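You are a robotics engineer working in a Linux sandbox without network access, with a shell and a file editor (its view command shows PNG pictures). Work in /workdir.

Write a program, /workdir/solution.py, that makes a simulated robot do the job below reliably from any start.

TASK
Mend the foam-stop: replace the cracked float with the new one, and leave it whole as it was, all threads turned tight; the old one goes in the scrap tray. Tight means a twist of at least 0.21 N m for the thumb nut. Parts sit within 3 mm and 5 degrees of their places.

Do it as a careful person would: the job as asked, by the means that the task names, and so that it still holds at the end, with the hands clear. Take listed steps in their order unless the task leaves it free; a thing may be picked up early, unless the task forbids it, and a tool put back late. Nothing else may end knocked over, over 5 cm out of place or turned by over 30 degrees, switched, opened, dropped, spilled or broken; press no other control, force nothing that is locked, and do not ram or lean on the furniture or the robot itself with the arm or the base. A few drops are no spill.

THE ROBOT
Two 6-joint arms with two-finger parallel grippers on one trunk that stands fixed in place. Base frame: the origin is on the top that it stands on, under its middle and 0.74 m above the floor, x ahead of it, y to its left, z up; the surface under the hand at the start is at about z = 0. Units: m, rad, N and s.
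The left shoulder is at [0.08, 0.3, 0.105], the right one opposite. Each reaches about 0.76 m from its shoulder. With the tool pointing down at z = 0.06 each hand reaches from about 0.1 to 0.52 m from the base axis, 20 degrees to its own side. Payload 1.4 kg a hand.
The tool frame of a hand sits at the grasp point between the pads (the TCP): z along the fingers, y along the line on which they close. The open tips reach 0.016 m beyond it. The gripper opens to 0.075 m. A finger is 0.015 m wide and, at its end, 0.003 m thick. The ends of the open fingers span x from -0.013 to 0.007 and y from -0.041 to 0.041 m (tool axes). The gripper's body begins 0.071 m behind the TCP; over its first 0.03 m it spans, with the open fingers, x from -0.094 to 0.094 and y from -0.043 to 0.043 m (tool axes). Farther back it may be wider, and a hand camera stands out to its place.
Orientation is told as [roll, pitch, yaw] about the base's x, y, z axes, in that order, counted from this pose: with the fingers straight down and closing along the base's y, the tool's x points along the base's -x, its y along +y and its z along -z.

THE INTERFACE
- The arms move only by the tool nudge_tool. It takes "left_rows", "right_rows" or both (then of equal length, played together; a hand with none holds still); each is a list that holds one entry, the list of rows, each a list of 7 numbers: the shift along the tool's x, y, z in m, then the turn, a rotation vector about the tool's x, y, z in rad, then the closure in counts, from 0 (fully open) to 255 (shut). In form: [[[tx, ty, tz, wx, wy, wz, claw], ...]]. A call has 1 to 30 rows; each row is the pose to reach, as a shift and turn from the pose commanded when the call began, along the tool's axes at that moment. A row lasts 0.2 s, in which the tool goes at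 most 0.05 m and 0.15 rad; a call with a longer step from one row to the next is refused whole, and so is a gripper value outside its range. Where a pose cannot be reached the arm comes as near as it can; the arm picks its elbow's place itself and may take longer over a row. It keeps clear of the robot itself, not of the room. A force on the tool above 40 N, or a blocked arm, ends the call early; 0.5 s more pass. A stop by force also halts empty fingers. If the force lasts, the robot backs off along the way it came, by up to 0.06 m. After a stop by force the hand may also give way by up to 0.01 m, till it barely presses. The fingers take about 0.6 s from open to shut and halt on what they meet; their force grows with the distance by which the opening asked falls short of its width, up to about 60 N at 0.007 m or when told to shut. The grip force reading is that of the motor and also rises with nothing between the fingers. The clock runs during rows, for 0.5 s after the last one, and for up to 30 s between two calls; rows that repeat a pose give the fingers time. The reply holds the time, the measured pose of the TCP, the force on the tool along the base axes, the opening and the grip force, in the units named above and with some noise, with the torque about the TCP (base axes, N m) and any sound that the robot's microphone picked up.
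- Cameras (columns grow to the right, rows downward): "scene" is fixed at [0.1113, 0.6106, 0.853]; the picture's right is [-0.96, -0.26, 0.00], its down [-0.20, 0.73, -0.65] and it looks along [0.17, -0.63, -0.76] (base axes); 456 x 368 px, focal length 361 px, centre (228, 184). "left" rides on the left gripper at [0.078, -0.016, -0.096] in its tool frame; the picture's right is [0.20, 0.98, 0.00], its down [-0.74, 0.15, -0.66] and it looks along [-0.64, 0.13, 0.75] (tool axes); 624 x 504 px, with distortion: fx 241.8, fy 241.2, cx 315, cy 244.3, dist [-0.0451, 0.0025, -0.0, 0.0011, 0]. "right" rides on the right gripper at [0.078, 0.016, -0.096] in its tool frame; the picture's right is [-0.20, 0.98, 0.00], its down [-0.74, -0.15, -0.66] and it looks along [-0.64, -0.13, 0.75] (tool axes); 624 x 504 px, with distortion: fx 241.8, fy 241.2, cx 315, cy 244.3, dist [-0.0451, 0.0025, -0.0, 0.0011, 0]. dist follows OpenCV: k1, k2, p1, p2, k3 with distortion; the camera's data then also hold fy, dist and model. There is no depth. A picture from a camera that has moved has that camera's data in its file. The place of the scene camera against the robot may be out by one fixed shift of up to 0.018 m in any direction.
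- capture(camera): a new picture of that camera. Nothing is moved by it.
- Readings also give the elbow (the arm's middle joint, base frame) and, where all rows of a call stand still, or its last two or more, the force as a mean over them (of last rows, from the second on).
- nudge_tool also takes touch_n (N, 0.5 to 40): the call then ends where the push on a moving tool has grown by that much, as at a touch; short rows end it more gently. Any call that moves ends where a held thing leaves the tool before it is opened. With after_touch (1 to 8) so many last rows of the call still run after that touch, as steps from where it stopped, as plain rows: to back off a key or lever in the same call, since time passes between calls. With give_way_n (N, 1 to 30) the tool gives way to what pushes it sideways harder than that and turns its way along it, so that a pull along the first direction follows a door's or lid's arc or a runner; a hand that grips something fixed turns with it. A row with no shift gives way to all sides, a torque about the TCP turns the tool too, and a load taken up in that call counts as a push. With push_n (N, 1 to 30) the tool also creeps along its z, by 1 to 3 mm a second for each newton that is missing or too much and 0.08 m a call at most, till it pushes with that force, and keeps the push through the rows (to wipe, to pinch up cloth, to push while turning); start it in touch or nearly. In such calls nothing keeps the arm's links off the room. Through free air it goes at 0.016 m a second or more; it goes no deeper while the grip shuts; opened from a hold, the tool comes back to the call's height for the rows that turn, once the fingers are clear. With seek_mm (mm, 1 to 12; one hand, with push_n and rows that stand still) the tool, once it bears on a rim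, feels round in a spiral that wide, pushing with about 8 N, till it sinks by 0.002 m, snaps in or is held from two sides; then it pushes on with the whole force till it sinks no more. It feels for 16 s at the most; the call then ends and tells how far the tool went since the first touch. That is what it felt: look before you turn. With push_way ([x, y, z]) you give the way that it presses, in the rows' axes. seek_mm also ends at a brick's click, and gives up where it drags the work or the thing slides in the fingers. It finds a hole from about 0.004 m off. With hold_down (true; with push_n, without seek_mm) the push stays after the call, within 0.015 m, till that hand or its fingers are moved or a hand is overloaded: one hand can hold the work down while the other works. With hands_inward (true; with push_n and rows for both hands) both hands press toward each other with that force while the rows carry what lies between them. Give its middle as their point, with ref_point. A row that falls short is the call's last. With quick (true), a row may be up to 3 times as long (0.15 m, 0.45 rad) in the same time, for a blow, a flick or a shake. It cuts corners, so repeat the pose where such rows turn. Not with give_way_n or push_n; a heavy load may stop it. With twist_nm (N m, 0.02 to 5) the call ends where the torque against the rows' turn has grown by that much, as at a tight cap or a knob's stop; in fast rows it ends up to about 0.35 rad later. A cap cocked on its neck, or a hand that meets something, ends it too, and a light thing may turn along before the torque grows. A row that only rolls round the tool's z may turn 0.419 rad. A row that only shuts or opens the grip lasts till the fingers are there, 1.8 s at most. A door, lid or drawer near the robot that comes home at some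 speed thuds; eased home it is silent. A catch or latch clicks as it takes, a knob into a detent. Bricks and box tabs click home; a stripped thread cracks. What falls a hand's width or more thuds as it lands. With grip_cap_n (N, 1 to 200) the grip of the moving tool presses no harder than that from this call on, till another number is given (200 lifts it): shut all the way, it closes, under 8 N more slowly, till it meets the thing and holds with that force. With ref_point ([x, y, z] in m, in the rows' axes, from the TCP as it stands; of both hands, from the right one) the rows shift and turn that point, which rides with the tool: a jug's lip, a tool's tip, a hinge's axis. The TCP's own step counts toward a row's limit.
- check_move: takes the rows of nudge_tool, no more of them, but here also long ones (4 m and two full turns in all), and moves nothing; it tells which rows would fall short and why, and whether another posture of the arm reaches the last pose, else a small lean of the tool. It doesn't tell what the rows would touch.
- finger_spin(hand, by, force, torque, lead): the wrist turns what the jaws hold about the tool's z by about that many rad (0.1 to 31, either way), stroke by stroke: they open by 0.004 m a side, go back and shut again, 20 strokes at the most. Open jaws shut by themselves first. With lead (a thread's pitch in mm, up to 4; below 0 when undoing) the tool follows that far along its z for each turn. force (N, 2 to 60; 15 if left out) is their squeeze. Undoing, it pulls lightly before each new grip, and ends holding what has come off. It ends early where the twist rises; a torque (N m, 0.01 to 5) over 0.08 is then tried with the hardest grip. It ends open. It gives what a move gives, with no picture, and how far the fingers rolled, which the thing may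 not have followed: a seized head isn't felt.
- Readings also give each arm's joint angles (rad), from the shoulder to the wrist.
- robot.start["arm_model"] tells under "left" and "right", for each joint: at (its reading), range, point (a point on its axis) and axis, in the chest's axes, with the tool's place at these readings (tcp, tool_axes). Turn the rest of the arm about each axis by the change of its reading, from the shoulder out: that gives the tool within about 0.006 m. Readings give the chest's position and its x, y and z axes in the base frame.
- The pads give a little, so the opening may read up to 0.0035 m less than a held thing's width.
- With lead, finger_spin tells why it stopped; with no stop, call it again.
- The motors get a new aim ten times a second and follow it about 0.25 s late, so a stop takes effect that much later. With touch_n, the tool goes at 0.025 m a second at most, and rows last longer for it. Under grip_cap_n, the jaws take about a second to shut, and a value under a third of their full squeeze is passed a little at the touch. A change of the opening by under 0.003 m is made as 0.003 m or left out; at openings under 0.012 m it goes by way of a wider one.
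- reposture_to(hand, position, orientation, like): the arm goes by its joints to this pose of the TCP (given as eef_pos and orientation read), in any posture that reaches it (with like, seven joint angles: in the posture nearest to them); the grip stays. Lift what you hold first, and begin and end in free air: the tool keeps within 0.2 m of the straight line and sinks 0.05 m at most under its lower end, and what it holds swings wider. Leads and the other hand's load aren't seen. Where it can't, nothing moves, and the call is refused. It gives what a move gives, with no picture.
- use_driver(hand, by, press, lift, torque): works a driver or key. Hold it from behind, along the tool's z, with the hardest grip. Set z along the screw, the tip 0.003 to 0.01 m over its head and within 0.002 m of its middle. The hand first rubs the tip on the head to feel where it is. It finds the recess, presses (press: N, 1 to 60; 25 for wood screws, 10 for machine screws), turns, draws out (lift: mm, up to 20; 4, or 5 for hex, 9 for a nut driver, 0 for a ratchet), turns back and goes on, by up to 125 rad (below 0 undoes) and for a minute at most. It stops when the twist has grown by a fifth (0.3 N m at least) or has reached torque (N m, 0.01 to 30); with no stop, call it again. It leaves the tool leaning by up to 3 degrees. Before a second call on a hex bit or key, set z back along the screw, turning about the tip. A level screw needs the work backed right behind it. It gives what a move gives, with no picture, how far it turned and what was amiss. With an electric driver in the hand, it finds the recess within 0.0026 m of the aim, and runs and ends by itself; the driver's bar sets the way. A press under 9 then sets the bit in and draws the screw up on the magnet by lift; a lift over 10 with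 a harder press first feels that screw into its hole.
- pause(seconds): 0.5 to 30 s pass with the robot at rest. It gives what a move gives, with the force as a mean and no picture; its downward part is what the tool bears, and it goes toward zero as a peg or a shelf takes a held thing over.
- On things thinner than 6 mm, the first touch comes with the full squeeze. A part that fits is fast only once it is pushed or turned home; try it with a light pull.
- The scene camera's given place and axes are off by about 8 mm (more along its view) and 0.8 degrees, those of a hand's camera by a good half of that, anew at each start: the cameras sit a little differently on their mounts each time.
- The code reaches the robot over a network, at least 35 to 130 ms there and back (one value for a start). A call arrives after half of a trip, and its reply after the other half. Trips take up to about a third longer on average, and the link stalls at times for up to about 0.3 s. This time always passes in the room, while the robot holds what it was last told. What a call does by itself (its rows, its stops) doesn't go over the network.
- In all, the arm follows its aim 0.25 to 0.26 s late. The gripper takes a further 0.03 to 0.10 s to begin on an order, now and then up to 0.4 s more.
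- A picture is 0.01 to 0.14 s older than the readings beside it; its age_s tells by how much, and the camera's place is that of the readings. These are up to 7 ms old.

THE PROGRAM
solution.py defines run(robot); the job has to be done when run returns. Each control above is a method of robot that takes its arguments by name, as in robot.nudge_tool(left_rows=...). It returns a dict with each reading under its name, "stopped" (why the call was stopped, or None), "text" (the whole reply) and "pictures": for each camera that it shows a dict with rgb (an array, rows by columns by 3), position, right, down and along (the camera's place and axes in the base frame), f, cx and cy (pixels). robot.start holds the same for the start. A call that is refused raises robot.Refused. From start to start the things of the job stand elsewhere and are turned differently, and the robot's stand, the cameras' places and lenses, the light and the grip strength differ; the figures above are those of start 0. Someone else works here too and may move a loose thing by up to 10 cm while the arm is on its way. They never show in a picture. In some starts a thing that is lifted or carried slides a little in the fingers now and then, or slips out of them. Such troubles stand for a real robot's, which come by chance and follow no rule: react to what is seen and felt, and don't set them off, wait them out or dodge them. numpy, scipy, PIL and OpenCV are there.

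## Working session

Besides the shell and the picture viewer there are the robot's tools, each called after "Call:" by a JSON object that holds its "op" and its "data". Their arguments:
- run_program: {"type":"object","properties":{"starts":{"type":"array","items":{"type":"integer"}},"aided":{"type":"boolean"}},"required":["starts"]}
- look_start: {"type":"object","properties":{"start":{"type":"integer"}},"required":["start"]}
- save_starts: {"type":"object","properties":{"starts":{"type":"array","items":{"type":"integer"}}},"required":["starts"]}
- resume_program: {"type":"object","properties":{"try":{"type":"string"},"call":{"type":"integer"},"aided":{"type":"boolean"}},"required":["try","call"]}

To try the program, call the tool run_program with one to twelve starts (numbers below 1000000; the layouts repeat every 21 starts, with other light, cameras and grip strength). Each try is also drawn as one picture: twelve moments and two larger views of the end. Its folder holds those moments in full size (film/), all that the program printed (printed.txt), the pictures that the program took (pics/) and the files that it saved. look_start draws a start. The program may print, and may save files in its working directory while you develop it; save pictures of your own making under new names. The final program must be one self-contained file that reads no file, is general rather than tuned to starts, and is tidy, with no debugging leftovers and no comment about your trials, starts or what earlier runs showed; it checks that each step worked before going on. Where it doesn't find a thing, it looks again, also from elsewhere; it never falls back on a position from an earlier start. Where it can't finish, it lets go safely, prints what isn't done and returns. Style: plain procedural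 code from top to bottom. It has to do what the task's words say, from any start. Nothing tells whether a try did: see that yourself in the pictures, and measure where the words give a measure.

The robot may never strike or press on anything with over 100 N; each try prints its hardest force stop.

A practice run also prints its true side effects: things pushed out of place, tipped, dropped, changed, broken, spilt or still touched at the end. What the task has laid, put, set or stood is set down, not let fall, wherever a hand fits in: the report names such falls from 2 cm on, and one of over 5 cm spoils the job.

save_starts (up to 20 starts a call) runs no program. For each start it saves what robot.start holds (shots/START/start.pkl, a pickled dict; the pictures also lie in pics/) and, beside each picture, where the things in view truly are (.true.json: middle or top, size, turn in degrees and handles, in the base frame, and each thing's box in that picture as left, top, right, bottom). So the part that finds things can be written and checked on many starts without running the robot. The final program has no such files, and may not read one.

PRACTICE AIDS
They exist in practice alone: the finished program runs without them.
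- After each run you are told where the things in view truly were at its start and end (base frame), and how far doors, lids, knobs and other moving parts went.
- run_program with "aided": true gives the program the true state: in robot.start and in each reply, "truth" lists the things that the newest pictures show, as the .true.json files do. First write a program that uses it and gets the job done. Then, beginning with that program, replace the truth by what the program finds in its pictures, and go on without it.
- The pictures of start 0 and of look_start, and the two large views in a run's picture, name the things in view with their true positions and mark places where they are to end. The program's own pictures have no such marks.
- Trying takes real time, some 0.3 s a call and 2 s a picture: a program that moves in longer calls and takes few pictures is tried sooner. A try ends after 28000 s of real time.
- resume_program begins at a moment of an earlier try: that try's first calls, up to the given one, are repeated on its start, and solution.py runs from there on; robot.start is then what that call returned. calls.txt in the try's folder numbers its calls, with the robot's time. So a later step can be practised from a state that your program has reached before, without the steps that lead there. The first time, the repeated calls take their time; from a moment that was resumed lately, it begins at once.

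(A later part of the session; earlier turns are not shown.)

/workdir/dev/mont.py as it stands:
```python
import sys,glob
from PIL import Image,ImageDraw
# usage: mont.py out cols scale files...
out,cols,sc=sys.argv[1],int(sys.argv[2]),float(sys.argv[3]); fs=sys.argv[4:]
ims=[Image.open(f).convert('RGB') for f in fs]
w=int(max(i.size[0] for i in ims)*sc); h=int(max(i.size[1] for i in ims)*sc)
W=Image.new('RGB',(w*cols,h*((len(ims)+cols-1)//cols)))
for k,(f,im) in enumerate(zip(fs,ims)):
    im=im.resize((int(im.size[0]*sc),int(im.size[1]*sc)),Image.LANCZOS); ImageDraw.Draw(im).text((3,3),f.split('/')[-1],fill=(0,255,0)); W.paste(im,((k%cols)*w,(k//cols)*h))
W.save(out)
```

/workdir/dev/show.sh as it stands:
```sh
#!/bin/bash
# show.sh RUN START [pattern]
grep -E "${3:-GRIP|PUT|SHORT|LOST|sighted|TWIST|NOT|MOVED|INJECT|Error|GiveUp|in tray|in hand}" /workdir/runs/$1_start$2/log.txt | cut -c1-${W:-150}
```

```bash
cd /workdir/dev; sed -n 420,830p p5_job.py
```

```text
    P, T = (frame(p, rot(turn * UP)) @ frame(-before[0]) @ pose for pose in (P, T))
    if tool(job, hand)[2, 3] > T[2, 3] + 0.06:
        travel(job, hand, frame(0.04 * UP) @ T, claw)
    settle(job, hand, leaned(job, hand, frame(0.025 * UP) @ T), within=0.003, tries=2)
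    if feel(job, hand, T) > 0.007:
        return False
    settle(job, hand, T, within=0.0015, tries=2, touch_n=6)
    return grasp(job, hand, part, P)


def fetch(job, hand, part):
    """Gets a part from the table into this hand. One that has fallen over is stood up first, and one that this
    hand can't take is brought over by the other."""
    for _ in range(12):
        for taker in (hand, OTHER[hand]):
            choice = choose_grip(job, taker, part, taker == hand)
            if choice:
                break
        else:
            raise GiveUp("the %s is where no hand can take it" % part.name)
        _, P, T, after = choice
        log("t=%.0f" % job.reply["t"], "GRIP", taker, part.name, "cost %.1f" % choice[0], "z", T[:3, 2], "at", T[:3, 3] * 1000, "after", after)
        job.failed.append(T)
        if take_from_table(job, taker, part, P, T):
            job.failed.pop()
            if after is None:
                return
            put_down(job, taker, after, polar(job, hand, part.aside, 0.25) if taker == hand else BETWEEN_HANDS)
    raise GiveUp("the %s couldn't be picked up" % part.name)


def free_places(job, hand, tip, near):
    """Poses in which the held part can be put down with this tip and taken again, the nearest to a place first."""
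    part, things = job.held[hand][0], posts(job)
    X, taken = hand_points(part.width + ROOM), [spot_of(o) for o in job.parts if o.pose is not None]
    taken += [p + 0.1 * unit(foot_of(job, "right") - p) for p in taken if part.height > 0.05]
    taken += [unit_pose(job)[:3, 3]]
    spots = [polar(job, "right", h * DEG, r) for h in range(-96, 70, 3) for r in np.arange(0.235, 0.45, 0.02)]
    for p in sorted(spots, key=lambda p: np.linalg.norm(p - near)):
        if np.linalg.norm(p - taken, axis=1).min() < 0.1 or clearance(p[None], job.walls) < 0.05:
            continue
        for turn in (0, 45, -45, 90, -90) if is_level(tip) else (90, -90, 60, -60, 0):
            P = resting(part, p, heading_to(job, hand, p) + turn * DEG, tip)
            T = holding(job, hand, P)
            if clearance(place(T, X), np.r_[things, walls_near(job, p)]) > 0.012 and can_visit(job, hand, T):
                yield P
                break


def set_down(job, hand, P):
    """Lowers the held part to pose P, till the surface takes it, and lets go."""
    part = job.held[hand][0]
    go(job, hand, frame(0.03 * UP) @ holding(job, hand, P), pace=0.015)
    if feel(job, hand, frame(-0.004 * UP) @ holding(job, hand, P), 0.0055) > SLIDE + 0.006:
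        return
    part.pose = resting(part, *lie_of(part, held_pose(job, hand)))
    release(job, hand)
    go(job, hand, frame(0.04 * UP) @ tool(job, hand), pace=0.015)


def put_down(job, hand, tip, near):
    """Sets the held part on a bare place of the table and sees where it stays."""
    part, blocked = job.held[hand][0], []
    for P in free_places(job, hand, tip, near):
        p = lie_of(part, P)[0]
        if any(np.linalg.norm(p - other) < 0.05 for other in blocked):
            continue
        log("t=%.0f" % job.reply["t"], "PUT", part.name, p * 1000, "z", holding(job, hand, P)[:3, 2])
        with suppress(Blocked):
            travel(job, hand, frame(0.04 * UP) @ holding(job, hand, P))
            if len(blocked) > 2 or is_bare(job, survey(job, hand), p, 0.045):
                set_down(job, hand, P)
        if not job.held[hand]:
            return find_part(job, part, p, [survey(job, hand)])
        blocked.append(p)
    raise GiveUp("there is no free place for the %s" % part.name)


def over_unit(job, hand, part):
    """Brings the open hand to the foam-stop; returns that one's pose as the hand's camera shows it from there."""
    z, back = (0.195, 0.0) if hand == "right" else (0.13, 0.06)
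    above = facing(job, hand, unit_pose(job)[:3, 3] + z * UP, part.tilt, back)
    travel(job, hand, above, claw=claw_for(part.width + ROOM))
    return see_unit(job, look(job, hand))


def lift_off(job, hand, G):
    """Lifts the part that the hand holds at pose G clear of the rod; tells whether it came off."""
    part = job.held[hand][0]
    if feel(job, hand, leaned(job, hand, frame((ROD_TOP + 0.012 - part.seat) * UP) @ G), 0.005) < 0.009:
        tr(job, part)
        return True
    feel(job, hand, G)
    release(job, hand)
    part.mounted = True
    return False


def take_off(job, hand, part):
    """Takes a loose part off the foam-stop."""
    for _ in range(3):
        P = upright(job, hand, place(over_unit(job, hand, part), part.seat * UP))
        G = grip_pose(P, part.grips[0], heading_to(job, hand, P[:3, 3]), part.tilt)
        move(job, hand, G, pace=0.012)
        settle(job, hand, G, within=0.001, tries=3)
        if grasp(job, hand, part, P) and lift_off(job, hand, G):
            return
    raise GiveUp("the %s doesn't come off" % part.name)


def is_seated(job, part, z):
    """Whether a picture shows the part on the foam-stop with its underside at height z."""
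    for tilt, back in ((20, 0.03), (30, 0.07)):
        travel(job, job.busy, facing(job, job.busy, unit_pose(job)[:3, 3] + 0.195 * UP, tilt * DEG, back))
        view = look(job, job.busy)
        P = inv(view["camera"]) @ see_unit(job, view) @ frame(z * UP)
        fit = fit_pose(view, part.shapes, P, [7e-4, 7e-4, 0.005, 0.015, 0.015, 1e-4], 8)
        dbg(view, fit, "seated " + part.name)
        log("     seated", part.name, gap(P, fit["T"])[:3] * 1000)
        tr(job, part)
        if fit["share"] > 0.45 and fit["count"] >= 20 and np.linalg.norm(gap(P, fit["T"])[:3]) < 0.003:
            return True
    return False


def thread_on(job, part):
    """Lowers the part in the right hand over the rod onto its seat and lets go; tells whether it went on."""
    hand = "right"
    mouth = 0.05 if part.name == "chamber" else ROD_TOP
    travel(job, hand, carrying(job, hand, place(unit_pose(job), (ROD_TOP + SLIDE + 0.01) * UP)))
    for miss in [(0, 0), (0, 0), (2, 0), (-2, 0), (0, 2), (0, -2)]:
        go(job, hand, carrying(job, hand, place(unit_pose(job), max(mouth + SLIDE + 0.006, 0.1) * UP)), pace=0.012)
        view = look(job, hand)
        U = see_unit(job, view)
        see_held(job, hand, view)
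        tr(job, part)
        U = frame(upright(job, hand, U[:3, 3])[:3, :3] @ [*miss, 0] / 1000) @ U
        for z in (0.01, 0.005, 0.002, -0.002):
            move(job, hand, carrying(job, hand, place(U, (mouth + z) * UP)), pace=0.005, touch_n=6)
            check_held(job, hand)
            log("     off", (held_pose(job, hand)[:3, 3] - place(U, (mouth + z) * UP)) * 1000, job.reply["stopped"])
        slack = 0.012 if part.name == "new float" else 0.0062
        if feel(job, hand, carrying(job, hand, place(U, (part.seat - 0.002) * UP)), 0.0035) < slack:
            release(job, hand)
            part.mounted = True
            return True
    return False


def put_on(job, part):
    """Gets a part onto the foam-stop; one that doesn't go on is put down and taken anew."""
    for _ in range(3):
        if part.pose is not None:
            fetch(job, "right", part)
        if part.mounted or thread_on(job, part):
            return
        log("NOT ON")
        put_down(job, "right", 0.0, polar(job, "right", part.aside, 0.235))
    raise GiveUp("the %s doesn't go onto the foam-stop" % part.name)


def nut_pose(job, up=0.0):
    """Tool pose round the nut's head, as upright as the arm allows."""
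    p = unit_pose(job)[:3, 3] + (0.162 + up) * UP
    for tilt in np.arange(0, 10, 0.5) * DEG:
        G = facing(job, "right", p, tilt) @ frame(-PAD * UP)
        if reachable(job, "right", frame(0.001 * UP) @ G):
            return G
    raise GiveUp("the hand can't stand upright over the thumb nut")


def rolled(job, G):
    return gap(G, tool(job, "right"))[5]


def roll_to(job, G, roll, sink=0.0, **options):
    """Rolls the right hand to this angle from pose G; returns the turns made."""
    before = rolled(job, G)
    n = max(1, int(np.ceil(abs(roll - before) / 0.41)))
    rows = [[0, 0, sink * k / n, 0, 0, (roll - before) * k / n, job.claw["right"]] for k in range(1, n + 1)]
    send(job, "right", rows, **options)
    state(job, "right", "roll %.2f..%.2f" % (before, rolled(job, G)))
    return abs(rolled(job, G) - before) / (2 * np.pi)


def regrip(job, G, roll, force):
    """Opens round the nut, rolls the wrist to this angle and grips again."""
    open_to(job, "right", 0.044)
    roll_to(job, G, roll)
    if np.linalg.norm(gap(G, tool(job, "right"))[:3]) > 0.0015:
        settle(job, "right", G @ frame(R=rot(rolled(job, G) * UP)), within=0.0012, tries=2)
    if abs(set_claw(job, "right", 255, grip_cap_n=force) - job.parts[0].width) > 0.004:
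        raise GiveUp("the thumb nut isn't between the fingers")


def undo_nut(job, nut):
    """Undoes the thumb nut till it lifts off. Near the thread's end each stroke begins a little the other way,
    so that a nut which sits askew on the first thread drops into it."""
    over_unit(job, "right", nut)
    settle(job, "right", nut_pose(job), pace=0.012, claw=claw_for(0.044))
    for _ in range(26):
        G = nut_pose(job, 0.0005 * min(job.undone, THREAD_TURNS))
        if job.undone < THREAD_TURNS - 0.9:
            regrip(job, G, STROKE, 25 if job.undone else 60)
            job.undone += max(0.1, roll_to(job, G, -STROKE, -0.0006))
            continue
        regrip(job, G, 1.0, 25)
        roll_to(job, G, STROKE)
        roll_to(job, G, -STROKE, -0.0006)
        across = tool(job, "right")[:2, 1]
        take_hold(job, "right", nut, frame(place(unit_pose(job), nut.seat * UP), rot(np.arctan2(-across[0], across[1]) * UP)))
        if lift_off(job, "right", G @ frame(R=rot(rolled(job, G) * UP))):
            return
    raise GiveUp("the thumb nut doesn't come off")


def twist(job):
    return -np.dot(job.reply["right_moment"], tool(job, "right")[:3, 2])


def tighten_nut(job):
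    """Runs the thumb nut down and tightens it; returns the turns made and the twist that was felt."""
    G, turns, idle, most = nut_pose(job), 0.0, [0.04], 0.0
    settle(job, "right", G, pace=0.012)
    while turns < 2 * THREAD_TURNS:
        regrip(job, G, -STROKE, 20)
        turns += max(0.1, roll_to(job, G, STROKE, 0.0006, twist_nm=0.12))
        if not job.reply["stopped"] and (len(idle) < 4 or twist(job) < np.median(idle) + 0.12):
            idle.append(twist(job))
            continue
        regrip(job, G, -0.8, 200)
        for _ in range(16):
            send(job, "right", [[0, 0, 0, 0, 0, 0.08, 255]] * 3)
            felt = twist(job) - max(0.0, np.median(idle))
            log("     twist %.2f at %.2f" % (felt, rolled(job, G)))
            most = max(most, felt)
            if felt > WANTED_TWIST or felt < most - 0.15:
                break
        if most > LEAST_TWIST + 0.07:
            break
    open_to(job, "right", 0.05)
    move(job, "right", G)
    return turns, most


def remove(job, part):
    """Takes a part off the foam-stop and puts it aside."""
    if part.mounted and part.name == "thumb nut":
        undo_nut(job, part)
    elif part.mounted:
        take_off(job, "right", part)
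    if job.held["right"]:
        put_down(job, "right", 0.0, polar(job, "right", part.aside, 0.235))


def in_tray(job, part):
    """Whether the left hand's camera sees the part in the tray."""
    p = job.tray[:3, 3]
    view = lookout(job, "left", heading_to(job, "left", p) / DEG, min(0.36, reach_of(job, "left", p) - 0.01))
    job.tray = spot_tray(job, view)
    if job.tray is None:
        view = find_tray(job)
    return lies_in_tray(job, view, part)


def over_tray(job, tip):
    """Brings the part in the left hand over the tray; returns the pose in which it is to rest there."""
    part = job.held["left"][0]
    for _ in range(5):
        p = job.tray[:3, 3] * [1, 1, 0]
        P = resting(part, p + 0.004 * UP, heading_to(job, "left", p), tip)
        travel(job, "left", frame(0.08 * UP + 0.03 * unit(foot_of(job, "left") - p)) @ holding(job, "left", P))
        job.tray = spot_tray(job, look(job, "left"))
        if job.tray is None:
            find_tray(job)
        elif np.linalg.norm(job.tray[:2, 3] - p[:2]) < 0.02:
            return frame(job.tray[:3, 3] * [1, 1, 0] - p) @ P
    raise GiveUp("the scrap tray doesn't stay in sight")


def scrap(job, part):
    """Sets the old float into the scrap tray with the left hand."""
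    for _ in range(5):
        if part.mounted:
            take_off(job, "left", part)
        elif not job.held["left"]:
            if in_tray(job, part):
                part.pose = None
                return
            find_part(job, part, spot_of(part))
            fetch(job, "left", part)
        P = over_tray(job, held_tip(job, "left"))
        truth(job, "scrap tray")
        go(job, "left", frame(0.055 * UP) @ holding(job, "left", P))
        set_down(job, "left", P)
    raise GiveUp("the old float doesn't stay in the scrap tray")


def refit(job, part):
    """Puts a part onto the foam-stop; one that doesn't sit right is lifted and put on again."""
    put_on(job, part)
    for _ in range(2):
        if is_seated(job, part, part.seat):
            return
        log("NOT SEATED")
        take_off(job, "right", part)
        put_on(job, part)


def fasten(job, nut):
    """Puts the thumb nut on and turns it tight; one that doesn't run down is taken off and started again."""
    for _ in range(3):
        if nut.mounted:
            over_unit(job, "right", nut)
        put_on(job, nut)
        turns, felt = tighten_nut(job)
        log("TWIST", felt, "turns", turns)
        if felt > LEAST_TWIST + 0.07 and (is_seated(job, nut, NUT_SEAT) or turns > THREAD_TURNS - 1):
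            return
        job.undone = max(0.0, THREAD_TURNS - turns) if felt > LEAST_TWIST else THREAD_TURNS
        undo_nut(job, nut)
    raise GiveUp("the thumb nut doesn't get tight")


def recover(job, part):
    """After a part has left the fingers: finds out whether it is on the foam-stop or where it has fallen."""
    hand = job.busy
    p = held_pose(job, hand)[:3, 3] * [1, 1, 0]
    over_rod = np.linalg.norm(p - unit_pose(job)[:3, 3]) < 0.02
    job.held[hand] = None
    open_to(job, hand, 0.075)
    job.reply = job.robot.pause(seconds=2)
    if over_rod and is_seated(job, part, part.seat):
        part.mounted = True
        return
    part.pose = None if over_rod else resting(part, p)
    if part.name == "old float" and not over_rod and in_tray(job, part):
        return
    if not search(job, part, p):
        if not over_rod:
            raise GiveUp("the %s fell and wasn't found" % part.name)
        part.mounted = True


def get_ready(job):
    """Finds the foam-stop, the new float and the tray, and calibrates both arms."""
    for hand in OTHER:
        p = tool(job, hand)[:3, 3] * [1, 1, 0]
        go(job, hand, facing(job, hand, p + 0.2 * UP, 14 * DEG), pace=0.02)
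    find_unit(job)
    learn_arm(job, "right")
    views = job.views[::-1]
    park(job, "right")
    learn_arm(job, "left")
    find_tray(job)
    find_part(job, job.parts[4], unit_pose(job)[:3, 3], views)


def withdraw(job):
    """Sets down whatever a hand still holds and takes the hands away."""
    hand = job.busy
    with suppress(GiveUp, Lost, job.robot.Refused):
        if job.held[hand]:
            put_down(job, hand, held_tip(job, hand), BETWEEN_HANDS if hand == "left" else polar(job, hand, -0.5, 0.25))
    with suppress(Lost, job.robot.Refused):
        if job.held[hand]:
            feel(job, hand, raised(tool(job, hand), 0.01))
    job.held[hand] = None
    try:
        open_to(job, hand, 0.075)
        park(job, job.busy)
    except (GiveUp, job.robot.Refused):
        print("The %s hand couldn't be taken away." % job.busy)


def run(robot):
    job = new_job(robot)
    nut, cover, chamber, old, new = job.parts
    steps = [(remove, nut), (remove, cover), (remove, chamber), (scrap, old),
             (refit, new), (refit, chamber), (refit, cover), (fasten, nut)]
    try:
        get_ready(job)
        for _ in range(len(steps) + 8):
            do, part = steps[0]
            keep(job, "%s_%s" % (do.__name__, part.name.replace(" ", "_")))
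            try:
                do(job, part)
                steps.pop(0)
            except Lost:
                recover(job, part)
            except Blocked as why:
                print("Trying again: %s." % why)
            if not steps:
                break
    except (GiveUp, robot.Refused) as why:
        print("Stopped: %s." % why)
        failed(job)
    withdraw(job)
    if steps:
        print("Not done: %s." % ", ".join("%s the %s" % (do.__name__, part.name) for do, part in steps))
    else:
        print("The new float is in, the thumb nut is tight and the old float is in the scrap tray.")
```

```bash
cd /workdir/dev; cat t6.py t8.py; cat inject.py; cat dbg.py | head -80; cat build.py
```

```text
import sys,glob
S={}; exec(open('/workdir/solution.py').read().split('# practice only')[0],S)
S['dbg']=S['log']=lambda *a:None
from ds2 import *
name=sys.argv[1]; n=bad=0; errs=[]
for run in sorted(glob.glob('../runs/0[2-9][0-9]_*')):
    if not os.path.exists(run+'/remove_chamber.pkl') or run[8:11]=='020': continue
    for _,f,hand,nm,c,yaw,tilt in collect(run):
        if nm!=name: continue
        job,v=load(S,run,f,hand); part=[p for p in job.parts if p.name==name][0]
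        P=S['spot_part'](job,v,part); dist=np.linalg.norm(v['camera'][:3,3]-c); n+=1
        if P is None: print(f[8:],'%.2f'%dist,'MISSED',tilt); bad+=1; continue
        p,h,tip=S['lie_of'](part,P); tip=np.degrees(tip); e=np.linalg.norm((p-c)[:2])*1000
        if len(part.tips)==2: tilt=min(tilt,180-tilt)
        if abs(tip-tilt)>20 or e>10: bad+=1; print(f[8:],'%.2f'%dist,'true',tilt,'got %.0f'%tip,'err %.0f'%e)
        else: errs.append(e)
print(name,n,'views',bad,'bad; err',np.percentile(errs,[50,90]))
import sys,glob
S={}; exec(open('/workdir/solution.py').read().split('# practice only')[0],S)
S['dbg']=S['log']=lambda *a:None
from ds2 import *
name=sys.argv[1]
for f in sys.argv[2:]:
    f='../runs/'+f; run=f.split('/pics')[0]; row=[r for r in collect(run) if r[1]==f][0]
    job,v=load(S,run,f,row[2]); part=[p for p in job.parts if p.name==name][0]
    P=S['spot_part'](job,v,part); print(f,'true',row[4:],len(S['FITS']))
    tv=S['table_view'](job,v); u=S['pixels_of'](v,row[4][None])[0]
    if not S['FITS']:
        for level in (.3,.55,.8):
            for h,a in S['blobs'](tv,part.colour,70,level):
                if S['cv2'].pointPolygonTest(h.astype(np.float32),tuple(u),False)>0: print('   blob',level,a,S['seen_area'](v,S['resting'](part,row[4]*[1,1,0]),part.solid))
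    seen=set()
    for fit,tip,off in sorted(S['FITS'],key=lambda f:-f[0]['share']):
        if tip in seen or fit['count']<10: continue
        seen.add(tip); _,uv,n=S['outline'](v['pic'],fit['T'],part.solid); ins=np.concatenate([uv+k*(uv.mean(0)-uv) for k in (.2,.4,.6)])
        print('   tip %.0f sh %.2f n %d dz %.1f col %.2f wood %.2f bore %.2f'%(np.degrees(tip),fit['share'],fit['count'],off[2]*1000,S['mean_of'](tv,part.colour,ins),S['mean_of'](tv,'wood',uv+5*n),S['bore_score'](tv,fit['T'],part)))
# practice only: lets a held part go once, somewhere on its way
PLAN = {}
plain_send = send
def send(job, hand, rows, **options):
    if not PLAN:
        rng = np.random.default_rng(int(abs(job.robot.start["right_eef_pos"][2] * 1e5) + abs(job.robot.start["left_eef_pos"][0] * 1e4)) + SEED)
        PLAN.update(todo={n: rng.random() for n in rng.choice(WHO, HOWMANY, replace=False)}, rng=rng)
        log("INJECT PLAN", PLAN["todo"])
    held = job.held[hand]
    if held and held[0].name in PLAN["todo"] and len(rows) > 5 and not options:
        T = read_pose(job.reply, hand)
        ps = [(T @ step(np.array(r[:6])) @ held[1])[:3, 3] for r in rows]
        ok = [k for k, p in enumerate(ps) if p[2] > MINZ and np.linalg.norm(p[:2] - unit_pose(job)[:2, 3]) > MINR]
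        if ok and PLAN["rng"].random() < 0.7:
            k = ok[int(PLAN["todo"].pop(held[0].name) * len(ok))]
            c = claw_for(held[0].width + 0.012)
            plain_send(job, hand, rows[:k + 1] + [r[:6] + [c] for r in (rows[k + 1:] + [rows[-1]] * 3)[:min(3, 29 - k)]])
            log("INJECT DROP", held[0].name, ps[k] * 1000)
            return plain_send(job, hand, [[0, 0, 0, 0, 0, 0, 255]])
    return plain_send(job, hand, rows, **options)


# practice only: grips a part higher than the program believes, as if it had slid
plain_grasp = grasp
def grasp(job, hand, part, P):
    if PLAN["rng"].random() < SLIDES and P[2, 2] > 0.9:
        s = PLAN["rng"].uniform(0.5, 1) * {"chamber": 0.02, "cover": 0.011, "thumb nut": 0.009}.get(part.name, 0.015)
        log("INJECT SLIDE", part.name, s)
        settle(job, hand, frame(s * UP) @ tool(job, hand), within=0.001, tries=3)
        P = frame(s * UP) @ P
    return plain_grasp(job, hand, part, P)
import pickle
np.set_printoptions(precision=2, suppress=True, linewidth=200)
DBG = {"n": 0}


def log(*a):
    with open("log.txt", "a") as f:
        print(*a, file=f)


def dbg(view, fits, name):
    DBG["n"] += 1
    fits = fits if isinstance(fits, list) else [fits]
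    im = cv2.resize(view["pic"]["rgb"], None, fx=2, fy=2, interpolation=cv2.INTER_CUBIC)
    for r in fits:
        if "dbg" in r:
            for u, g in zip(*r["dbg"][:2]):
                cv2.circle(im, tuple(int(round(v)) for v in u * 2 + 0.5), 1, (0, 255, 0) if g else (255, 0, 255), -1)
    cv2.imwrite("d%03d_%s.jpg" % (DBG["n"], name.replace(" ", "_")), im[..., ::-1])
    log("  fit", DBG["n"], name, [(round(float(r["share"]), 2), r["count"]) for r in fits if r])


def truth(job, *names):
    for t in job.reply.get("truth", []):
        if t["name"] in names and "centre" in t:
            log("     TRUE", t["name"], t["centre"], "yaw", t["yaw"], "tilt", t["tilt"])


def state(job, hand, note=""):
    T = tool(job, hand)
    r = job.reply
    log("t=%.0f" % r["t"], note, hand, T[:3, 3] * 1000, "tilt %.1f" % (np.arccos(-T[2, 2]) / DEG), "y_z %.1f" % (T[2, 1] / DEG), "open", r[hand + "_opening"],
        "grip", r[hand + "_grasp_force"], "F", r[hand + "_force"], "M", r[hand + "_moment"], r["stopped"])


def extra(job):
    std = ("t:", "left_", "right_", "chest", "left joints", "right joints")
    log("     TEXT", [l for l in job.reply["text"].split("\n") if not l.startswith(std)])


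def keep(job, name):
    pickle.dump({k: v for k, v in vars(job).items() if k not in ("robot", "reply", "views")}, open(name + ".pkl", "wb"))
    log("KEPT", name, "t", job.reply["t"])


def restore(robot, path):
    job = SimpleNamespace(**pickle.load(open(path, "rb")))
    job.robot, job.views = robot, []
    job.reply = robot.pause(seconds=0.5)
    return job


def tr(job, part):
    truth(job, {"cover": "chamber cover", "chamber": "clear chamber", "old float": "cracked float"}.get(part.name, part.name))
FITS = []


def failed(job):
    import traceback
    log(traceback.format_exc())
    extra(job)
    keep(job, "failed")
    for c in ("scene", "right", "left"):
        r = job.robot.capture(camera=c)
        log(c, [(t["name"], t["centre"], t["tilt"]) for t in r.get("truth", []) if "centre" in t])


plain_look, WATCH = look, {}
def look(job, hand):
    view = plain_look(job, hand)
    for t in job.reply.get("truth", []):
        if "centre" in t and t["name"].split()[0] in ("leaflet", "cup", "scrap"):
            if np.abs(np.array(WATCH.setdefault(t["name"], t["centre"])) - t["centre"]).max() > 0.0025:
                log("t=%.0f MOVED" % job.reply["t"], t["name"], WATCH[t["name"]], t["centre"])
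                WATCH[t["name"]] = t["centre"]
    return view
import sys,re
args=[a for a in sys.argv[1:] if a.endswith('.py')]; opts=[a for a in sys.argv[1:] if not a.endswith('.py')]
out=open('/workdir/dev/p1_geom.py').read()
for f in ['p2_vis.py','p3_arm.py']+[a for a in args if a!='inject.py']:
    s=open('/workdir/dev/'+f).read(); out+=s.split('# ---- cut\n')[-1]
if 'final' in opts:
    out=''.join(l for l in out.splitlines(True) if not re.match(r'\s*((log|dbg|state|tr|truth|keep|extra|failed)\(|FITS\.|result\["dbg"\])',l))
else:
    out+='\n\n'+open('/workdir/dev/dbg.py').read()
    if 'inject.py' in args: out+='\n'+'\n'.join(opts)+'\n'+open('/workdir/dev/inject.py').read()
open('/workdir/solution.py','w').write(out); compile(out,'solution.py','exec')
```

```bash
cd /workdir/dev; export OMP_NUM_THREADS=1; python3 t8.py "new float" 021_start4/pics/021_right.png 2>&1 | tail -20; python3 t8.py "new float" 022_start5/pics/022_right.png 2>&1 | tail -20
```

```text
../runs/021_start4/pics/021_right.png true (array([ 0.3 , -0.36,  0.02]), 73.0, 0.0) 8
   tip 0 sh 0.86 n 80 dz 0.5 col 0.87 wood 1.00 bore 0.28
   tip 90 sh 0.71 n 64 dz -0.2 col 0.86 wood 1.00 bore -0.16
../runs/022_start5/pics/022_right.png true (array([ 0.28, -0.24,  0.02]), 80.0, 0.0) 4
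   tip 0 sh 0.85 n 45 dz -0.1 col 1.00 wood 1.00 bore 0.28
   tip 90 sh 0.71 n 30 dz 0.0 col 0.97 wood 1.00 bore 0.00
```

```bash
cd /workdir/dev; export OMP_NUM_THREADS=1; cat ds2.py; python3 build.py p4_parts.py p5_job.py; python3 t6.py "new float"
```

```text
# data set of logged sightings: (run, picture, hand, part name, true centre, yaw, tilt)
import sys,glob,re,os,pickle,json
import numpy as np
from PIL import Image
def collect(run):
    f=run+'/ds2.pkl'
    if os.path.exists(f): return pickle.load(open(f,'rb'))
    L=open(run+'/log.txt').read().split('\n'); out=[]
    fs=sorted(glob.glob(run+'/pics/*right.png')+glob.glob(run+'/pics/*left.png'))
    th=np.array([np.array(Image.open(f).convert('RGB').resize((124,100)),float) for f in fs])
    for i,l in enumerate(L):
        m=re.match(r'  fit (\d+) (thumb nut|cover|chamber|old float|new float) ',l)
        if m and i+2<len(L) and 'TRUE' in L[i+2] and re.match(r'  (sighted|seen|found)',L[i+1]):
            t=re.match(r'.*(\[.*\]) yaw (\S+) tilt (\S+)',L[i+2])
            h=Image.open(run+'/d%03d_%s.jpg'%(int(m.group(1)),m.group(2).replace(' ','_')))
            d=np.abs(th-np.array(h.resize((124,100)),float)).mean((1,2,3))
            p=fs[d.argmin()]
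            out.append((run,p,'left' if 'left' in p else 'right',m.group(2),np.array(eval(t.group(1))),float(t.group(2)),float(t.group(3))))
    pickle.dump(out,open(f,'wb')); return out
def load(S,run,f,hand):
    job=S['SimpleNamespace'](**pickle.load(open(sorted(glob.glob(run+'/remove_chamber.pkl'))[0],'rb'))); job.views=[]
    job.held={'left':None,'right':None}
    for p in job.parts: p.pose=None
    new=S['new_parts']()
    for p,q in zip(new,job.parts): p.mounted=q.mounted
    job.parts=new
    pic=json.load(open(f[:-4]+'.json')); pic['rgb']=np.array(Image.open(f).convert('RGB'))
    old=[s[0] for s in job.sightings if s[0]['hand']==hand][-1]
    read=S['camera_pose'](pic)@S['inv'](old['mount'])
    q=np.array(job.model[hand]['at'])[S['JOINTS']]; q[0]=S['heading_to'](job,hand,read[:3,3])
    q,_=S['solve_joints'](job,hand,read,q); q,short=S['solve_joints'](job,hand,read,q)
    v=S['make_view'](pic); v['shot']=dict(hand=hand,read=read,mount=old['mount'],stance=S['posture'](job,hand,q)); v['opening']=0.06
    return job,S['refresh'](job,v)
021_start4/pics/021_right.png 0.33 MISSED 0.0
022_start5/pics/022_right.png 0.29 MISSED 0.0
022_start7/pics/048_right.png 0.32 MISSED 0.0
022_start7/pics/241_right.png 0.32 MISSED 0.0
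022_start7/pics/256_left.png 0.69 MISSED 0.0
022_start7/pics/287_right.png 0.32 MISSED 0.0
022_start7/pics/302_left.png 0.69 MISSED 0.0
022_start7/pics/332_right.png 0.32 MISSED 0.0
022_start7/pics/347_left.png 0.69 MISSED 0.0
022_start7/pics/376_right.png 0.32 MISSED 0.0
022_start7/pics/385_left.png 0.72 MISSED 0.0
022_start7/pics/400_left.png 0.69 MISSED 0.0
new float 56 views 12 bad; err [2.83 5.89]
```

```bash
cd /workdir/dev; export OMP_NUM_THREADS=1; python3 mont.py 2>&1 | head -5; python3 - <<'E'
from PIL import Image
a=Image.open('../runs/021_start4/pics/021_right.png'); b=Image.open('../runs/022_start5/pics/022_right.png')
m=Image.new('RGB',(1248,504)); m.paste(a,(0,0)); m.paste(b,(624,0)); m.save('/tmp/a.png')
E
```

```text
Traceback (most recent call last):
  File "/workdir/dev/mont.py", line 4, in <module>
    out,cols,sc=sys.argv[1],int(sys.argv[2]),float(sys.argv[3]); fs=sys.argv[4:]
                ~~~~~~~~^^^
IndexError: list index out of range
```

View /tmp/a.png

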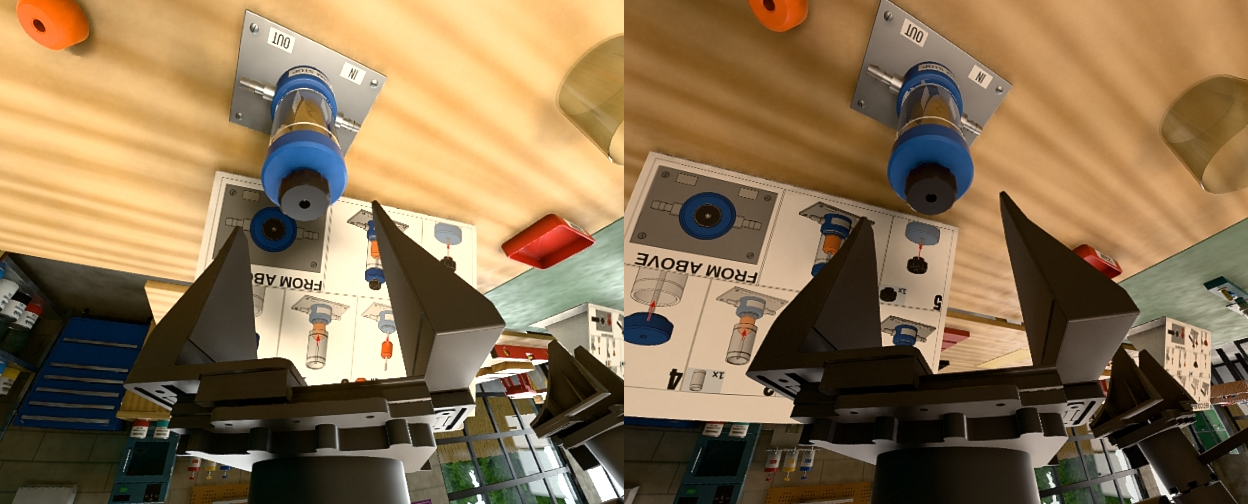

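```bash
cd /workdir/dev; W=150 ./show.sh 024 13 | tail -70; ls ../runs/024_start13/ | tail -30; ls ../runs/024_start13/pics | tail
```

```text
INJECT PLAN {np.str_('thumb nut'): 0.83386140116973, np.str_('cover'): 0.9758203545307318}
  sighted new float [ 190.01 -187.11    0.  ] [0. 0.] 0.24
t=139 PUT thumb nut [ 188.09 -497.09    0.  ] z [-0.  0. -1.]
INJECT DROP thumb nut [ 276.8  -225.35  150.8 ]
t=146 LOST thumb nut right [ 284.84 -249.73  110.9 ] tilt 2.6 y_z -2.6 open 0.0007 grip 0.1 F [0.1, -0.2, -0.1] M [0.01, -0.02, 0.01] None
  sighted thumb nut [ 273.2  -467.45    0.  ] [-44.13 180.  ] 0.38
  sighted thumb nut [ 270.98 -466.35    0.  ] [ -9.07 180.  ] 0.33
t=169 PUT cover [ 287.09 -360.82    0.  ] z [ 0.24 -0.06 -0.97]
INJECT DROP cover [ 315.04 -246.12  110.49]
t=176 LOST cover right [ 311.95 -279.09   85.69] tilt 14.9 y_z 0.1 open 0.0 grip 8.1 F [0.6, 0.0, -0.6] M [0.01, -0.02, 0.0] None
  sighted cover [ 316.71 -246.49    0.  ] [0. 0.] 0.33
  sighted cover [ 316.73 -245.74    0.  ] [0. 0.] 0.33
t=199 PUT chamber [ 289.96 -348.86    0.  ] z [ 0.42 -0.08 -0.9 ]
  sighted chamber [ 290.89 -349.98    0.  ] [0. 0.] 0.21
  in tray 1203 1385.4356227564276
t=249 GRIP right new float cost 0.7 z [ 0.49  0.1  -0.87] at [ 187.56 -187.59   35.33] after None
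  sighted new float [ 188.27 -185.22    0.  ] [0. 0.] 0.17
     in hand [-0.14  0.23  1.96  0.   -0.19  0.  ] 0.73 58
t=279 GRIP right chamber cost 0.1 z [ 0.41 -0.09 -0.91] at [ 288.82 -349.53   79.53] after None
  sighted chamber [ 290.86 -349.85    0.  ] [0. 0.] 0.21
     in hand [-0.47  0.03  0.98 -0.06  0.06 -0.  ] 0.62 37
t=305 GRIP right cover cost 8.7 z [-0.09  0.41 -0.91] at [ 317.16 -247.81   21.03] after 0.0
  sighted cover [ 315.55 -246.29    0.  ] [0. 0.] 0.17
INJECT SLIDE cover 0.010631080544991341
t=317 PUT cover [ 287.09 -360.82    0.  ] z [ 0.41 -0.1  -0.91]
t=322 PUT cover [ 177.6  -503.52    0.  ] z [ 0.22 -0.36 -0.91]
t=326 PUT cover [ 314.75 -313.35    0.  ] z [ 0.42 -0.01 -0.91]
t=329 PUT cover [ 363.48 -520.42    0.  ] z [ 0.35 -0.24 -0.91]
  sighted cover [ 373.36 -526.67    0.  ] [0. 0.] 0.17
t=340 GRIP right cover cost 0.2 z [ 0.21 -0.15 -0.97] at [ 372.32 -525.91   21.33] after None
  sighted cover [ 373.59 -526.45    0.  ] [0. 0.] 0.18
     in hand [-0.39  0.2   1.17 -0.16 -0.06  0.  ] 0.56 57
t=368 GRIP right thumb nut cost 3.6 z [ 0.58 -0.46 -0.67] at [ 263.98 -460.83   19.03] after -1.5707963267948966
  sighted thumb nut [ 271.65 -465.03    0.  ] [-87.4 180. ] 0.15
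t=380 PUT thumb nut [ 198.98 -513.86    0.  ] z [-0.56 -0.36 -0.74]
t=384 LOST thumb nut right [ 238.18 -485.02   66.01] tilt 19.5 y_z -18.7 open 0.0134 grip 0.0 F [-0.7, 0.9, -1.1] M [-0.01, -0.03, 0.01] stopped in ro
  sighted thumb nut [ 132.15 -521.26    0.  ] [0. 0.] 0.33
  sighted thumb nut [ 130.78 -520.55    0.  ] [0. 0.] 0.33
t=392 GRIP right thumb nut cost 0.2 z [ 0.05 -0.15 -0.99] at [ 130.54 -519.81   20.44] after None
  sighted thumb nut [ 131.51 -519.55    0.  ] [0. 0.] 0.18
     in hand [ 0.56  0.23 -2.14 -0.08 -0.02 -0.  ] 0.54 30
    raise GiveUp("the thumb nut isn't between the fingers")
<run_path>.GiveUp: the thumb nut isn't between the fingers
d047_seated_chamber.jpg
d048_cover.jpg
d049_cover.jpg
d050_cover.jpg
d051_unit.jpg
d052_held_cover.jpg
d053_unit.jpg
d054_seated_cover.jpg
d055_thumb_nut.jpg
d056_thumb_nut.jpg
d057_thumb_nut.jpg
d058_thumb_nut.jpg
d059_unit.jpg
d060_held_thumb_nut.jpg
ds2.pkl
failed.pkl
fasten_thumb_nut.pkl
film
film.png
log.txt
pics
printed.txt
refit_chamber.pkl
refit_cover.pkl
refit_new_float.pkl
remove_chamber.pkl
remove_cover.pkl
remove_thumb_nut.pkl
scrap_old_float.pkl
solution.py
300_right.json
300_right.png
309_right.json
309_right.png
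326_scene.json
326_scene.png
327_right.json
327_right.png
328_left.json
328_left.png
```

```bash
cd /workdir/dev; tail -62 ../runs/024_start13/log.txt | cut -c1-200; python3 - <<'E'
from PIL import Image
a=Image.open('../runs/024_start13/pics/309_right.png'); b=Image.open('../runs/024_start13/pics/327_right.png')
m=Image.new('RGB',(1248,504)); m.paste(a,(0,0)); m.paste(b,(624,0)); m.save('/tmp/a.png')
E
```

```text
     off [ 0.05 -0.01  0.18] None
t=365 feel 141.8 right [ 294.67 -152.5   144.7 ] tilt 14.7 y_z 0.3 open 0.0547 grip 20.9 F [-0.4, -0.1, -0.3] M [0.02, -0.02, -0.01] stopped in row 8 (right hand): the force on the tool changed by as 
  fit 53 unit [(0.86, 268)]
  fit 54 seated cover [(0.77, 78)]
     seated cover [ 0.02 -0.13  0.38]
     TRUE chamber cover [0.295, -0.152, 0.137] yaw 173.0 tilt 0
KEPT fasten_thumb_nut t 368.0
     check [ 263.98 -460.83   19.03] [ 0.58 -0.46 -0.67] 7 every row is in reach
t=368 GRIP right thumb nut cost 3.6 z [ 0.58 -0.46 -0.67] at [ 263.98 -460.83   19.03] after -1.5707963267948966
  fit 55 thumb nut [(0.6, 65)]
  sighted thumb nut [ 271.65 -465.03    0.  ] [-87.4 180. ] 0.15
     TRUE thumb nut [0.273, -0.463, 0.01] yaw 5.0 tilt 180
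t=377 feel 19.0 right [ 265.55 -459.87   19.63] tilt 47.9 y_z 0.2 open 0.0573 grip 0.1 F [0.5, -1.1, 0.6] M [0.06, 0.04, -0.01] None
t=380 shut on thumb nut right [ 265.49 -459.11   17.76] tilt 47.9 y_z 0.1 open 0.0302 grip 20.8 F [0.6, -1.0, 0.0] M [-0.02, 0.02, 0.0] None
     check [ 205.49 -509.63   24.1 ] [-0.56 -0.36 -0.74] 9 every row is in reach
t=380 PUT thumb nut [ 198.98 -513.86    0.  ] z [-0.56 -0.36 -0.74]
t=384 LOST thumb nut right [ 238.18 -485.02   66.01] tilt 19.5 y_z -18.7 open 0.0134 grip 0.0 F [-0.7, 0.9, -1.1] M [-0.01, -0.03, 0.01] stopped in row 12 (right hand): the held thing left the tool; t
     TEXT ['stopped in row 12 (right hand): the held thing left the tool; the commanded pose is now the measured one']
  fit 56 thumb nut [(0.9, 47)]
  sighted thumb nut [ 132.15 -521.26    0.  ] [0. 0.] 0.33
     TRUE thumb nut [0.135, -0.522, 0.01] yaw 49.0 tilt 180
  fit 57 thumb nut [(0.89, 39)]
  sighted thumb nut [ 130.78 -520.55    0.  ] [0. 0.] 0.33
     TRUE thumb nut [0.135, -0.522, 0.01] yaw 49.0 tilt 180
KEPT fasten_thumb_nut t 392.5
     check [ 130.54 -519.81   20.44] [ 0.05 -0.15 -0.99] 3 every row is in reach
t=392 GRIP right thumb nut cost 0.2 z [ 0.05 -0.15 -0.99] at [ 130.54 -519.81   20.44] after None
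  fit 58 thumb nut [(0.78, 57)]
  sighted thumb nut [ 131.51 -519.55    0.  ] [0. 0.] 0.18
     TRUE thumb nut [0.135, -0.522, 0.01] yaw 49.0 tilt 180
t=399 feel 20.4 right [ 131.52 -518.11   20.52] tilt 9.0 y_z 0.2 open 0.0588 grip 0.1 F [0.0, 0.0, 0.9] M [0.05, 0.0, -0.01] None
t=402 shut on thumb nut right [ 131.91 -517.76   19.7 ] tilt 8.9 y_z -0.5 open 0.0311 grip 26.7 F [-0.6, 0.0, 0.1] M [-0.01, 0.0, -0.04] None
  fit 59 unit [(0.86, 246)]
  fit 60 held thumb nut [(0.54, 30)]
     in hand [ 0.56  0.23 -2.14 -0.08 -0.02 -0.  ] 0.54 30
     TRUE thumb nut [0.296, -0.151, 0.199] yaw 153.0 tilt 179
     off [-1.17  0.73  0.73] None
     off [ 0.39 -0.28 -0.49] None
     off [ 0.03 -1.12  0.11] None
     off [0.7  0.49 0.19] None
t=416 feel 173.9 right [ 294.76 -153.95  178.97] tilt 10.0 y_z -0.4 open 0.0309 grip 26.3 F [-1.5, -1.5, 3.4] M [-0.01, 0.01, 0.0] None
t=416 feel 173.9 right [ 294.75 -154.04  178.77] tilt 9.9 y_z -0.4 open 0.0309 grip 26.8 F [-0.3, -1.1, 7.4] M [0.02, -0.02, 0.03] None
t=423 roll 0.00..-1.90 right [ 296.9  -145.55  169.06] tilt 1.5 y_z -1.5 open 0.044 grip 0.0 F [-1.0, -1.0, -0.1] M [0.05, -0.02, -0.02] None
Traceback (most recent call last):
  File "solution.py", line 1693, in run
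    do(job, part)
    ~~^^^^^^^^^^^
  File "solution.py", line 1622, in fasten
    turns, felt = tighten_nut(job)
                  ~~~~~~~~~~~^^^^^
  File "solution.py", line 1532, in tighten_nut
    regrip(job, G, -STROKE, 20)
    ~~~~~~^^^^^^^^^^^^^^^^^^^^^
  File "solution.py", line 1499, in regrip
    raise GiveUp("the thumb nut isn't between the fingers")
<run_path>.GiveUp: the thumb nut isn't between the fingers

     TEXT []
KEPT failed t 427.4
scene [('new float', [0.295, -0.152, 0.07], 0), ('clear chamber', [0.295, -0.152, 0.087], 0), ('chamber cover', [0.294, -0.152, 0.137], 0), ('thumb nut', [0.288, -0.135, 0.164], 93), ('cracked float',
right [('new float', [0.295, -0.152, 0.07], 0), ('clear chamber', [0.295, -0.152, 0.087], 0), ('chamber cover', [0.294, -0.152, 0.137], 0), ('thumb nut', [0.288, -0.135, 0.164], 93), ('cracked float',
left [('new float', [0.295, -0.152, 0.07], 0), ('clear chamber', [0.295, -0.152, 0.087], 0), ('chamber cover', [0.294, -0.152, 0.137], 0), ('thumb nut', [0.288, -0.135, 0.164], 93), ('cracked float', 
```

View /tmp/a.png

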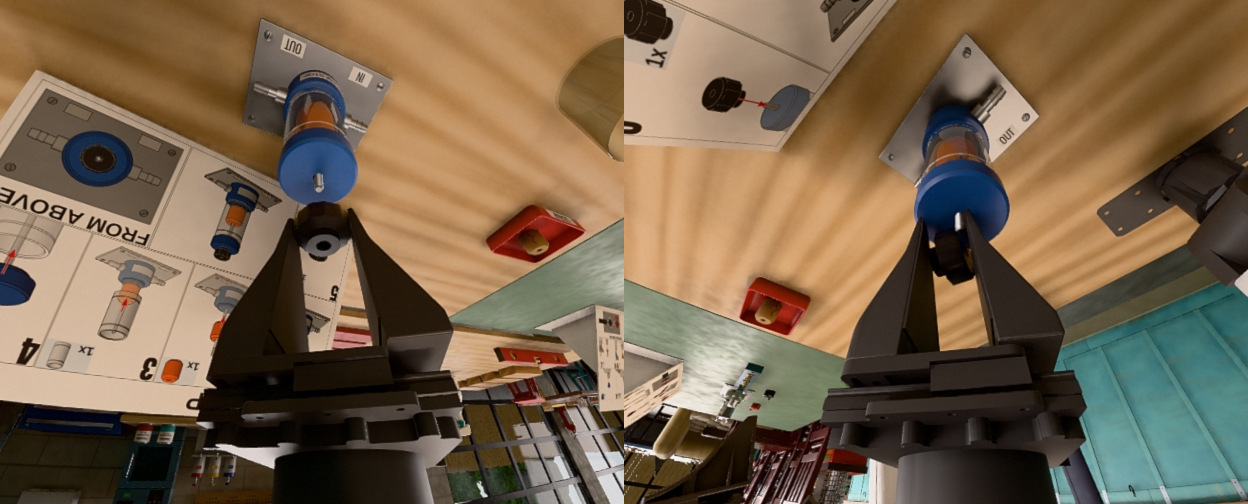

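```bash
cd /workdir/runs; for d in 0*; do [ -f $d/log.txt ] && awk -v d=$d '/INJECT DROP/{inj=NR} /LOST/{ if (NR-inj>3 || !inj) print d, substr($0,1,110)}' $d/log.txt; done; ls | wc -l; ls | tail -30 | tr '\n' ' '
```

```text
013_start13 t=163 LOST right [ 296.61 -382.82  254.23] tilt 25.1 y_z 0.2 open 0.0398 grip 0.1 F [-0.5, 0.5, -0.3] M [0.04,
013_start15 t=119 LOST right [ 223.43 -464.7    84.75] tilt 9.9 y_z 0.5 open 0.0087 grip 0.0 F [2.0, -0.2, 1.0] M [-0.04, 
013_start5 t=300 LOST right [ 164.26 -512.06  164.84] tilt 25.5 y_z -0.1 open 0.0403 grip 0.1 F [0.1, 0.0, -0.4] M [0.0, 
013_start6 t=300 LOST right [ 268.31 -402.68  132.18] tilt 14.7 y_z -0.2 open 0.0356 grip 0.0 F [0.1, -0.6, 0.2] M [0.01,
013_start8 t=272 LOST right [  58.67 -532.07  150.58] tilt 24.9 y_z -0.2 open 0.0313 grip 0.0 F [0.4, -1.1, -0.1] M [0.02
016_start10 t=321 LOST right [ 319.1  -304.85  209.96] tilt 30.2 y_z -0.0 open 0.0036 grip 0.1 F [-0.9, 0.4, -1.4] M [0.0,
016_start16 t=280 LOST left [ 244.53 -147.14  119.6 ] tilt 44.3 y_z -0.2 open 0.0059 grip 25.5 F [-1.3, -0.8, 0.7] M [0.49
020_start11 t=264 LOST old float left [378.9  135.14 144.93] tilt 44.9 y_z -0.1 open 0.024 grip 0.1 F [1.0, -1.5, 0.9] M [
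021_start16 t=172 LOST cover right [ 231.34 -468.22   52.46] tilt 14.6 y_z -0.0 open 0.0426 grip 0.1 F [-0.1, -0.3, -0.4] 
022_start6 t=288 LOST chamber right [ 279.51 -130.03  253.9 ] tilt 26.4 y_z 7.0 open 0.037 grip 0.0 F [-1.6, 0.0, -1.6] M
024_start10 t=207 LOST chamber right [ 242.25 -153.36  186.91] tilt 25.2 y_z -0.2 open 0.0382 grip 0.2 F [0.4, -0.5, 0.4] 
024_start10 t=374 LOST cover right [ 294.09 -320.29   60.07] tilt 14.8 y_z 0.1 open 0.0181 grip 0.2 F [-0.3, -0.4, 1.1] M 
024_start10 t=504 LOST thumb nut right [ 252.91 -471.23   61.14] tilt 9.3 y_z -0.3 open 0.0 grip 16.3 F [1.2, -0.8, 0.3] M
024_start13 t=384 LOST thumb nut right [ 238.18 -485.02   66.01] tilt 19.5 y_z -18.7 open 0.0134 grip 0.0 F [-0.7, 0.9, -1
024_start5 t=362 LOST cover right [ 320.83 -319.16   59.58] tilt 14.8 y_z 0.6 open 0.0386 grip 0.1 F [-0.9, 0.3, 0.0] M [
68
016_start3 016_start4 016_start7 016_start9 017_start2 018_start0 019_start0 020_start0 020_start11 020_start16 020_start2 021_start0 021_start11 021_start16 021_start4 022_start1 022_start2 022_start3 022_start5 022_start6 022_start7 023_start6 024_start10 024_start12 024_start13 024_start14 024_start5 024_start7 024_start8 024_start9 
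```

```bash
cd /workdir/dev; W=170 ./show.sh 024 12 | tail -30; tail -5 ../runs/024_start12/log.txt | cut -c1-400; ls ../runs/024_start12/pics | tail -50 | tr '\n' ' '; cat show.sh; cat ed.py
```

```text
INJECT PLAN {np.str_('chamber'): 0.6599870630767063, np.str_('thumb nut'): 0.5783730532356355}
  sighted new float [ 182.39 -190.82    0.  ] [0. 0.] 0.23
t=142 PUT thumb nut [ 187.99 -496.99    0.  ] z [ 0.   -0.01 -1.  ]
INJECT DROP thumb nut [ 320.16 -221.87  172.65]
t=149 LOST thumb nut right [ 319.63 -236.21  134.53] tilt 3.2 y_z -3.0 open 0.0 grip 16.1 F [0.1, -0.3, 0.3] M [-0.03, 0.05, -0.01] None
  sighted thumb nut [ 313.96 -562.4     0.  ] [ 28.82 180.  ] 0.44
  sighted thumb nut [ 310.15 -561.42    0.  ] [-111.43  180.  ] 0.33
t=175 PUT cover [ 257.09 -427.89    0.  ] z [ 0.22 -0.14 -0.97]
  sighted cover [ 256.02 -427.62    0.  ] [0. 0.] 0.17
t=203 PUT chamber [ 293.71 -324.46    0.  ] z [ 0.42 -0.04 -0.91]
  sighted chamber [ 294.11 -323.97    0.  ] [0. 0.] 0.21
  in tray 1195 1332.2738732506405
t=252 GRIP right new float cost 0.7 z [ 0.49  0.1  -0.87] at [ 179.94 -191.33   35.33] after None
  sighted new float [ 180.7  -189.65    0.  ] [0. 0.] 0.17
     in hand [-0.14  0.75  1.45 -0.15 -0.14  0.  ] 0.69 53
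t=284 GRIP right chamber cost 0.1 z [ 0.42 -0.04 -0.91] at [ 292.01 -323.75   79.53] after None
  sighted chamber [ 294.54 -324.89    0.  ] [0. 0.] 0.21
INJECT DROP chamber [ 305.02 -180.79  193.68]
t=303 LOST chamber right [ 294.11 -152.46  269.69] tilt 24.8 y_z -0.1 open 0.0 grip 0.1 F [-0.2, -0.2, -0.3] M [0.05, -0.01, 0.01] None
  sighted chamber [ -6.82 280.26   0.  ] [-6.52 90.  ] 0.58
  sighted chamber [ 140.82 -293.93    0.  ] [123.61  90.  ] 0.53
NOT SEATED
INJECT SLIDE chamber 0.010141667106087833
    raise GiveUp("the %s doesn't come off" % part.name)
<run_path>.GiveUp: the chamber doesn't come off
     TEXT []
KEPT failed t 486.4
scene [('new float', [0.294, -0.152, 0.07], 0), ('clear chamber', [0.144, -0.303, 0.026], 90), ('chamber cover', [0.26, -0.429, 0.012], 0), ('thumb nut', [0.313, -0.56, 0.01], 180), ('cracked float', [0.373, 0.282, 0.024], 0), ('scrap tray', [0.366, 0.28, 0.015], 0), ('leaflet', [0.54, -0.194, 0.133], 0), ('cup of pale blue paint', [0.155, 0.128, 0.045], 0)]
right [('new float', [0.294, -0.152, 0.07], 0), ('clear chamber', [0.144, -0.303, 0.026], 90), ('chamber cover', [0.26, -0.429, 0.012], 0), ('thumb nut', [0.313, -0.56, 0.01], 180), ('cracked float', [0.373, 0.282, 0.024], 0), ('scrap tray', [0.366, 0.28, 0.015], 0), ('leaflet', [0.54, -0.194, 0.133], 0), ('cup of pale blue paint', [0.155, 0.128, 0.045], 0)]
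left [('new float', [0.294, -0.152, 0.07], 0), ('clear chamber', [0.144, -0.303, 0.026], 90), ('thumb nut', [0.313, -0.56, 0.01], 180), ('cracked float', [0.373, 0.282, 0.024], 0), ('scrap tray', [0.366, 0.28, 0.015], 0), ('leaflet', [0.54, -0.194, 0.133], 0), ('cup of pale blue paint', [0.155, 0.128, 0.045], 0)]
225_right.json 225_right.png 228_right.json 228_right.png 230_right.json 230_right.png 234_left.json 234_left.png 237_right.json 237_right.png 240_left.json 240_left.png 244_right.json 244_right.png 246_right.json 246_right.png 249_left.json 249_left.png 253_right.json 253_right.png 256_left.json 256_left.png 259_right.json 259_right.png 263_left.json 263_left.png 265_left.json 265_left.png 267_left.json 267_left.png 269_left.json 269_left.png 271_left.json 271_left.png 275_left.json 275_left.png 277_left.json 277_left.png 280_right.json 280_right.png 289_right.json 289_right.png 296_right.json 296_right.png 301_scene.json 301_scene.png 302_right.json 302_right.png 303_left.json 303_left.png #!/bin/bash
# show.sh RUN START [pattern]
grep -E "${3:-GRIP|PUT|SHORT|LOST|sighted|TWIST|NOT|MOVED|INJECT|Error|GiveUp|in tray|in hand}" /workdir/runs/$1_start$2/log.txt | cut -c1-${W:-150}
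def sub(s, a, b, n=1):
    assert s.count(a) == n, (a, s.count(a))
    return s.replace(a, b)
def between(s, a, b, new):
    i = s.index(a); j = s.index(b, i + 1)
    return s[:i] + new + s[j:]
```

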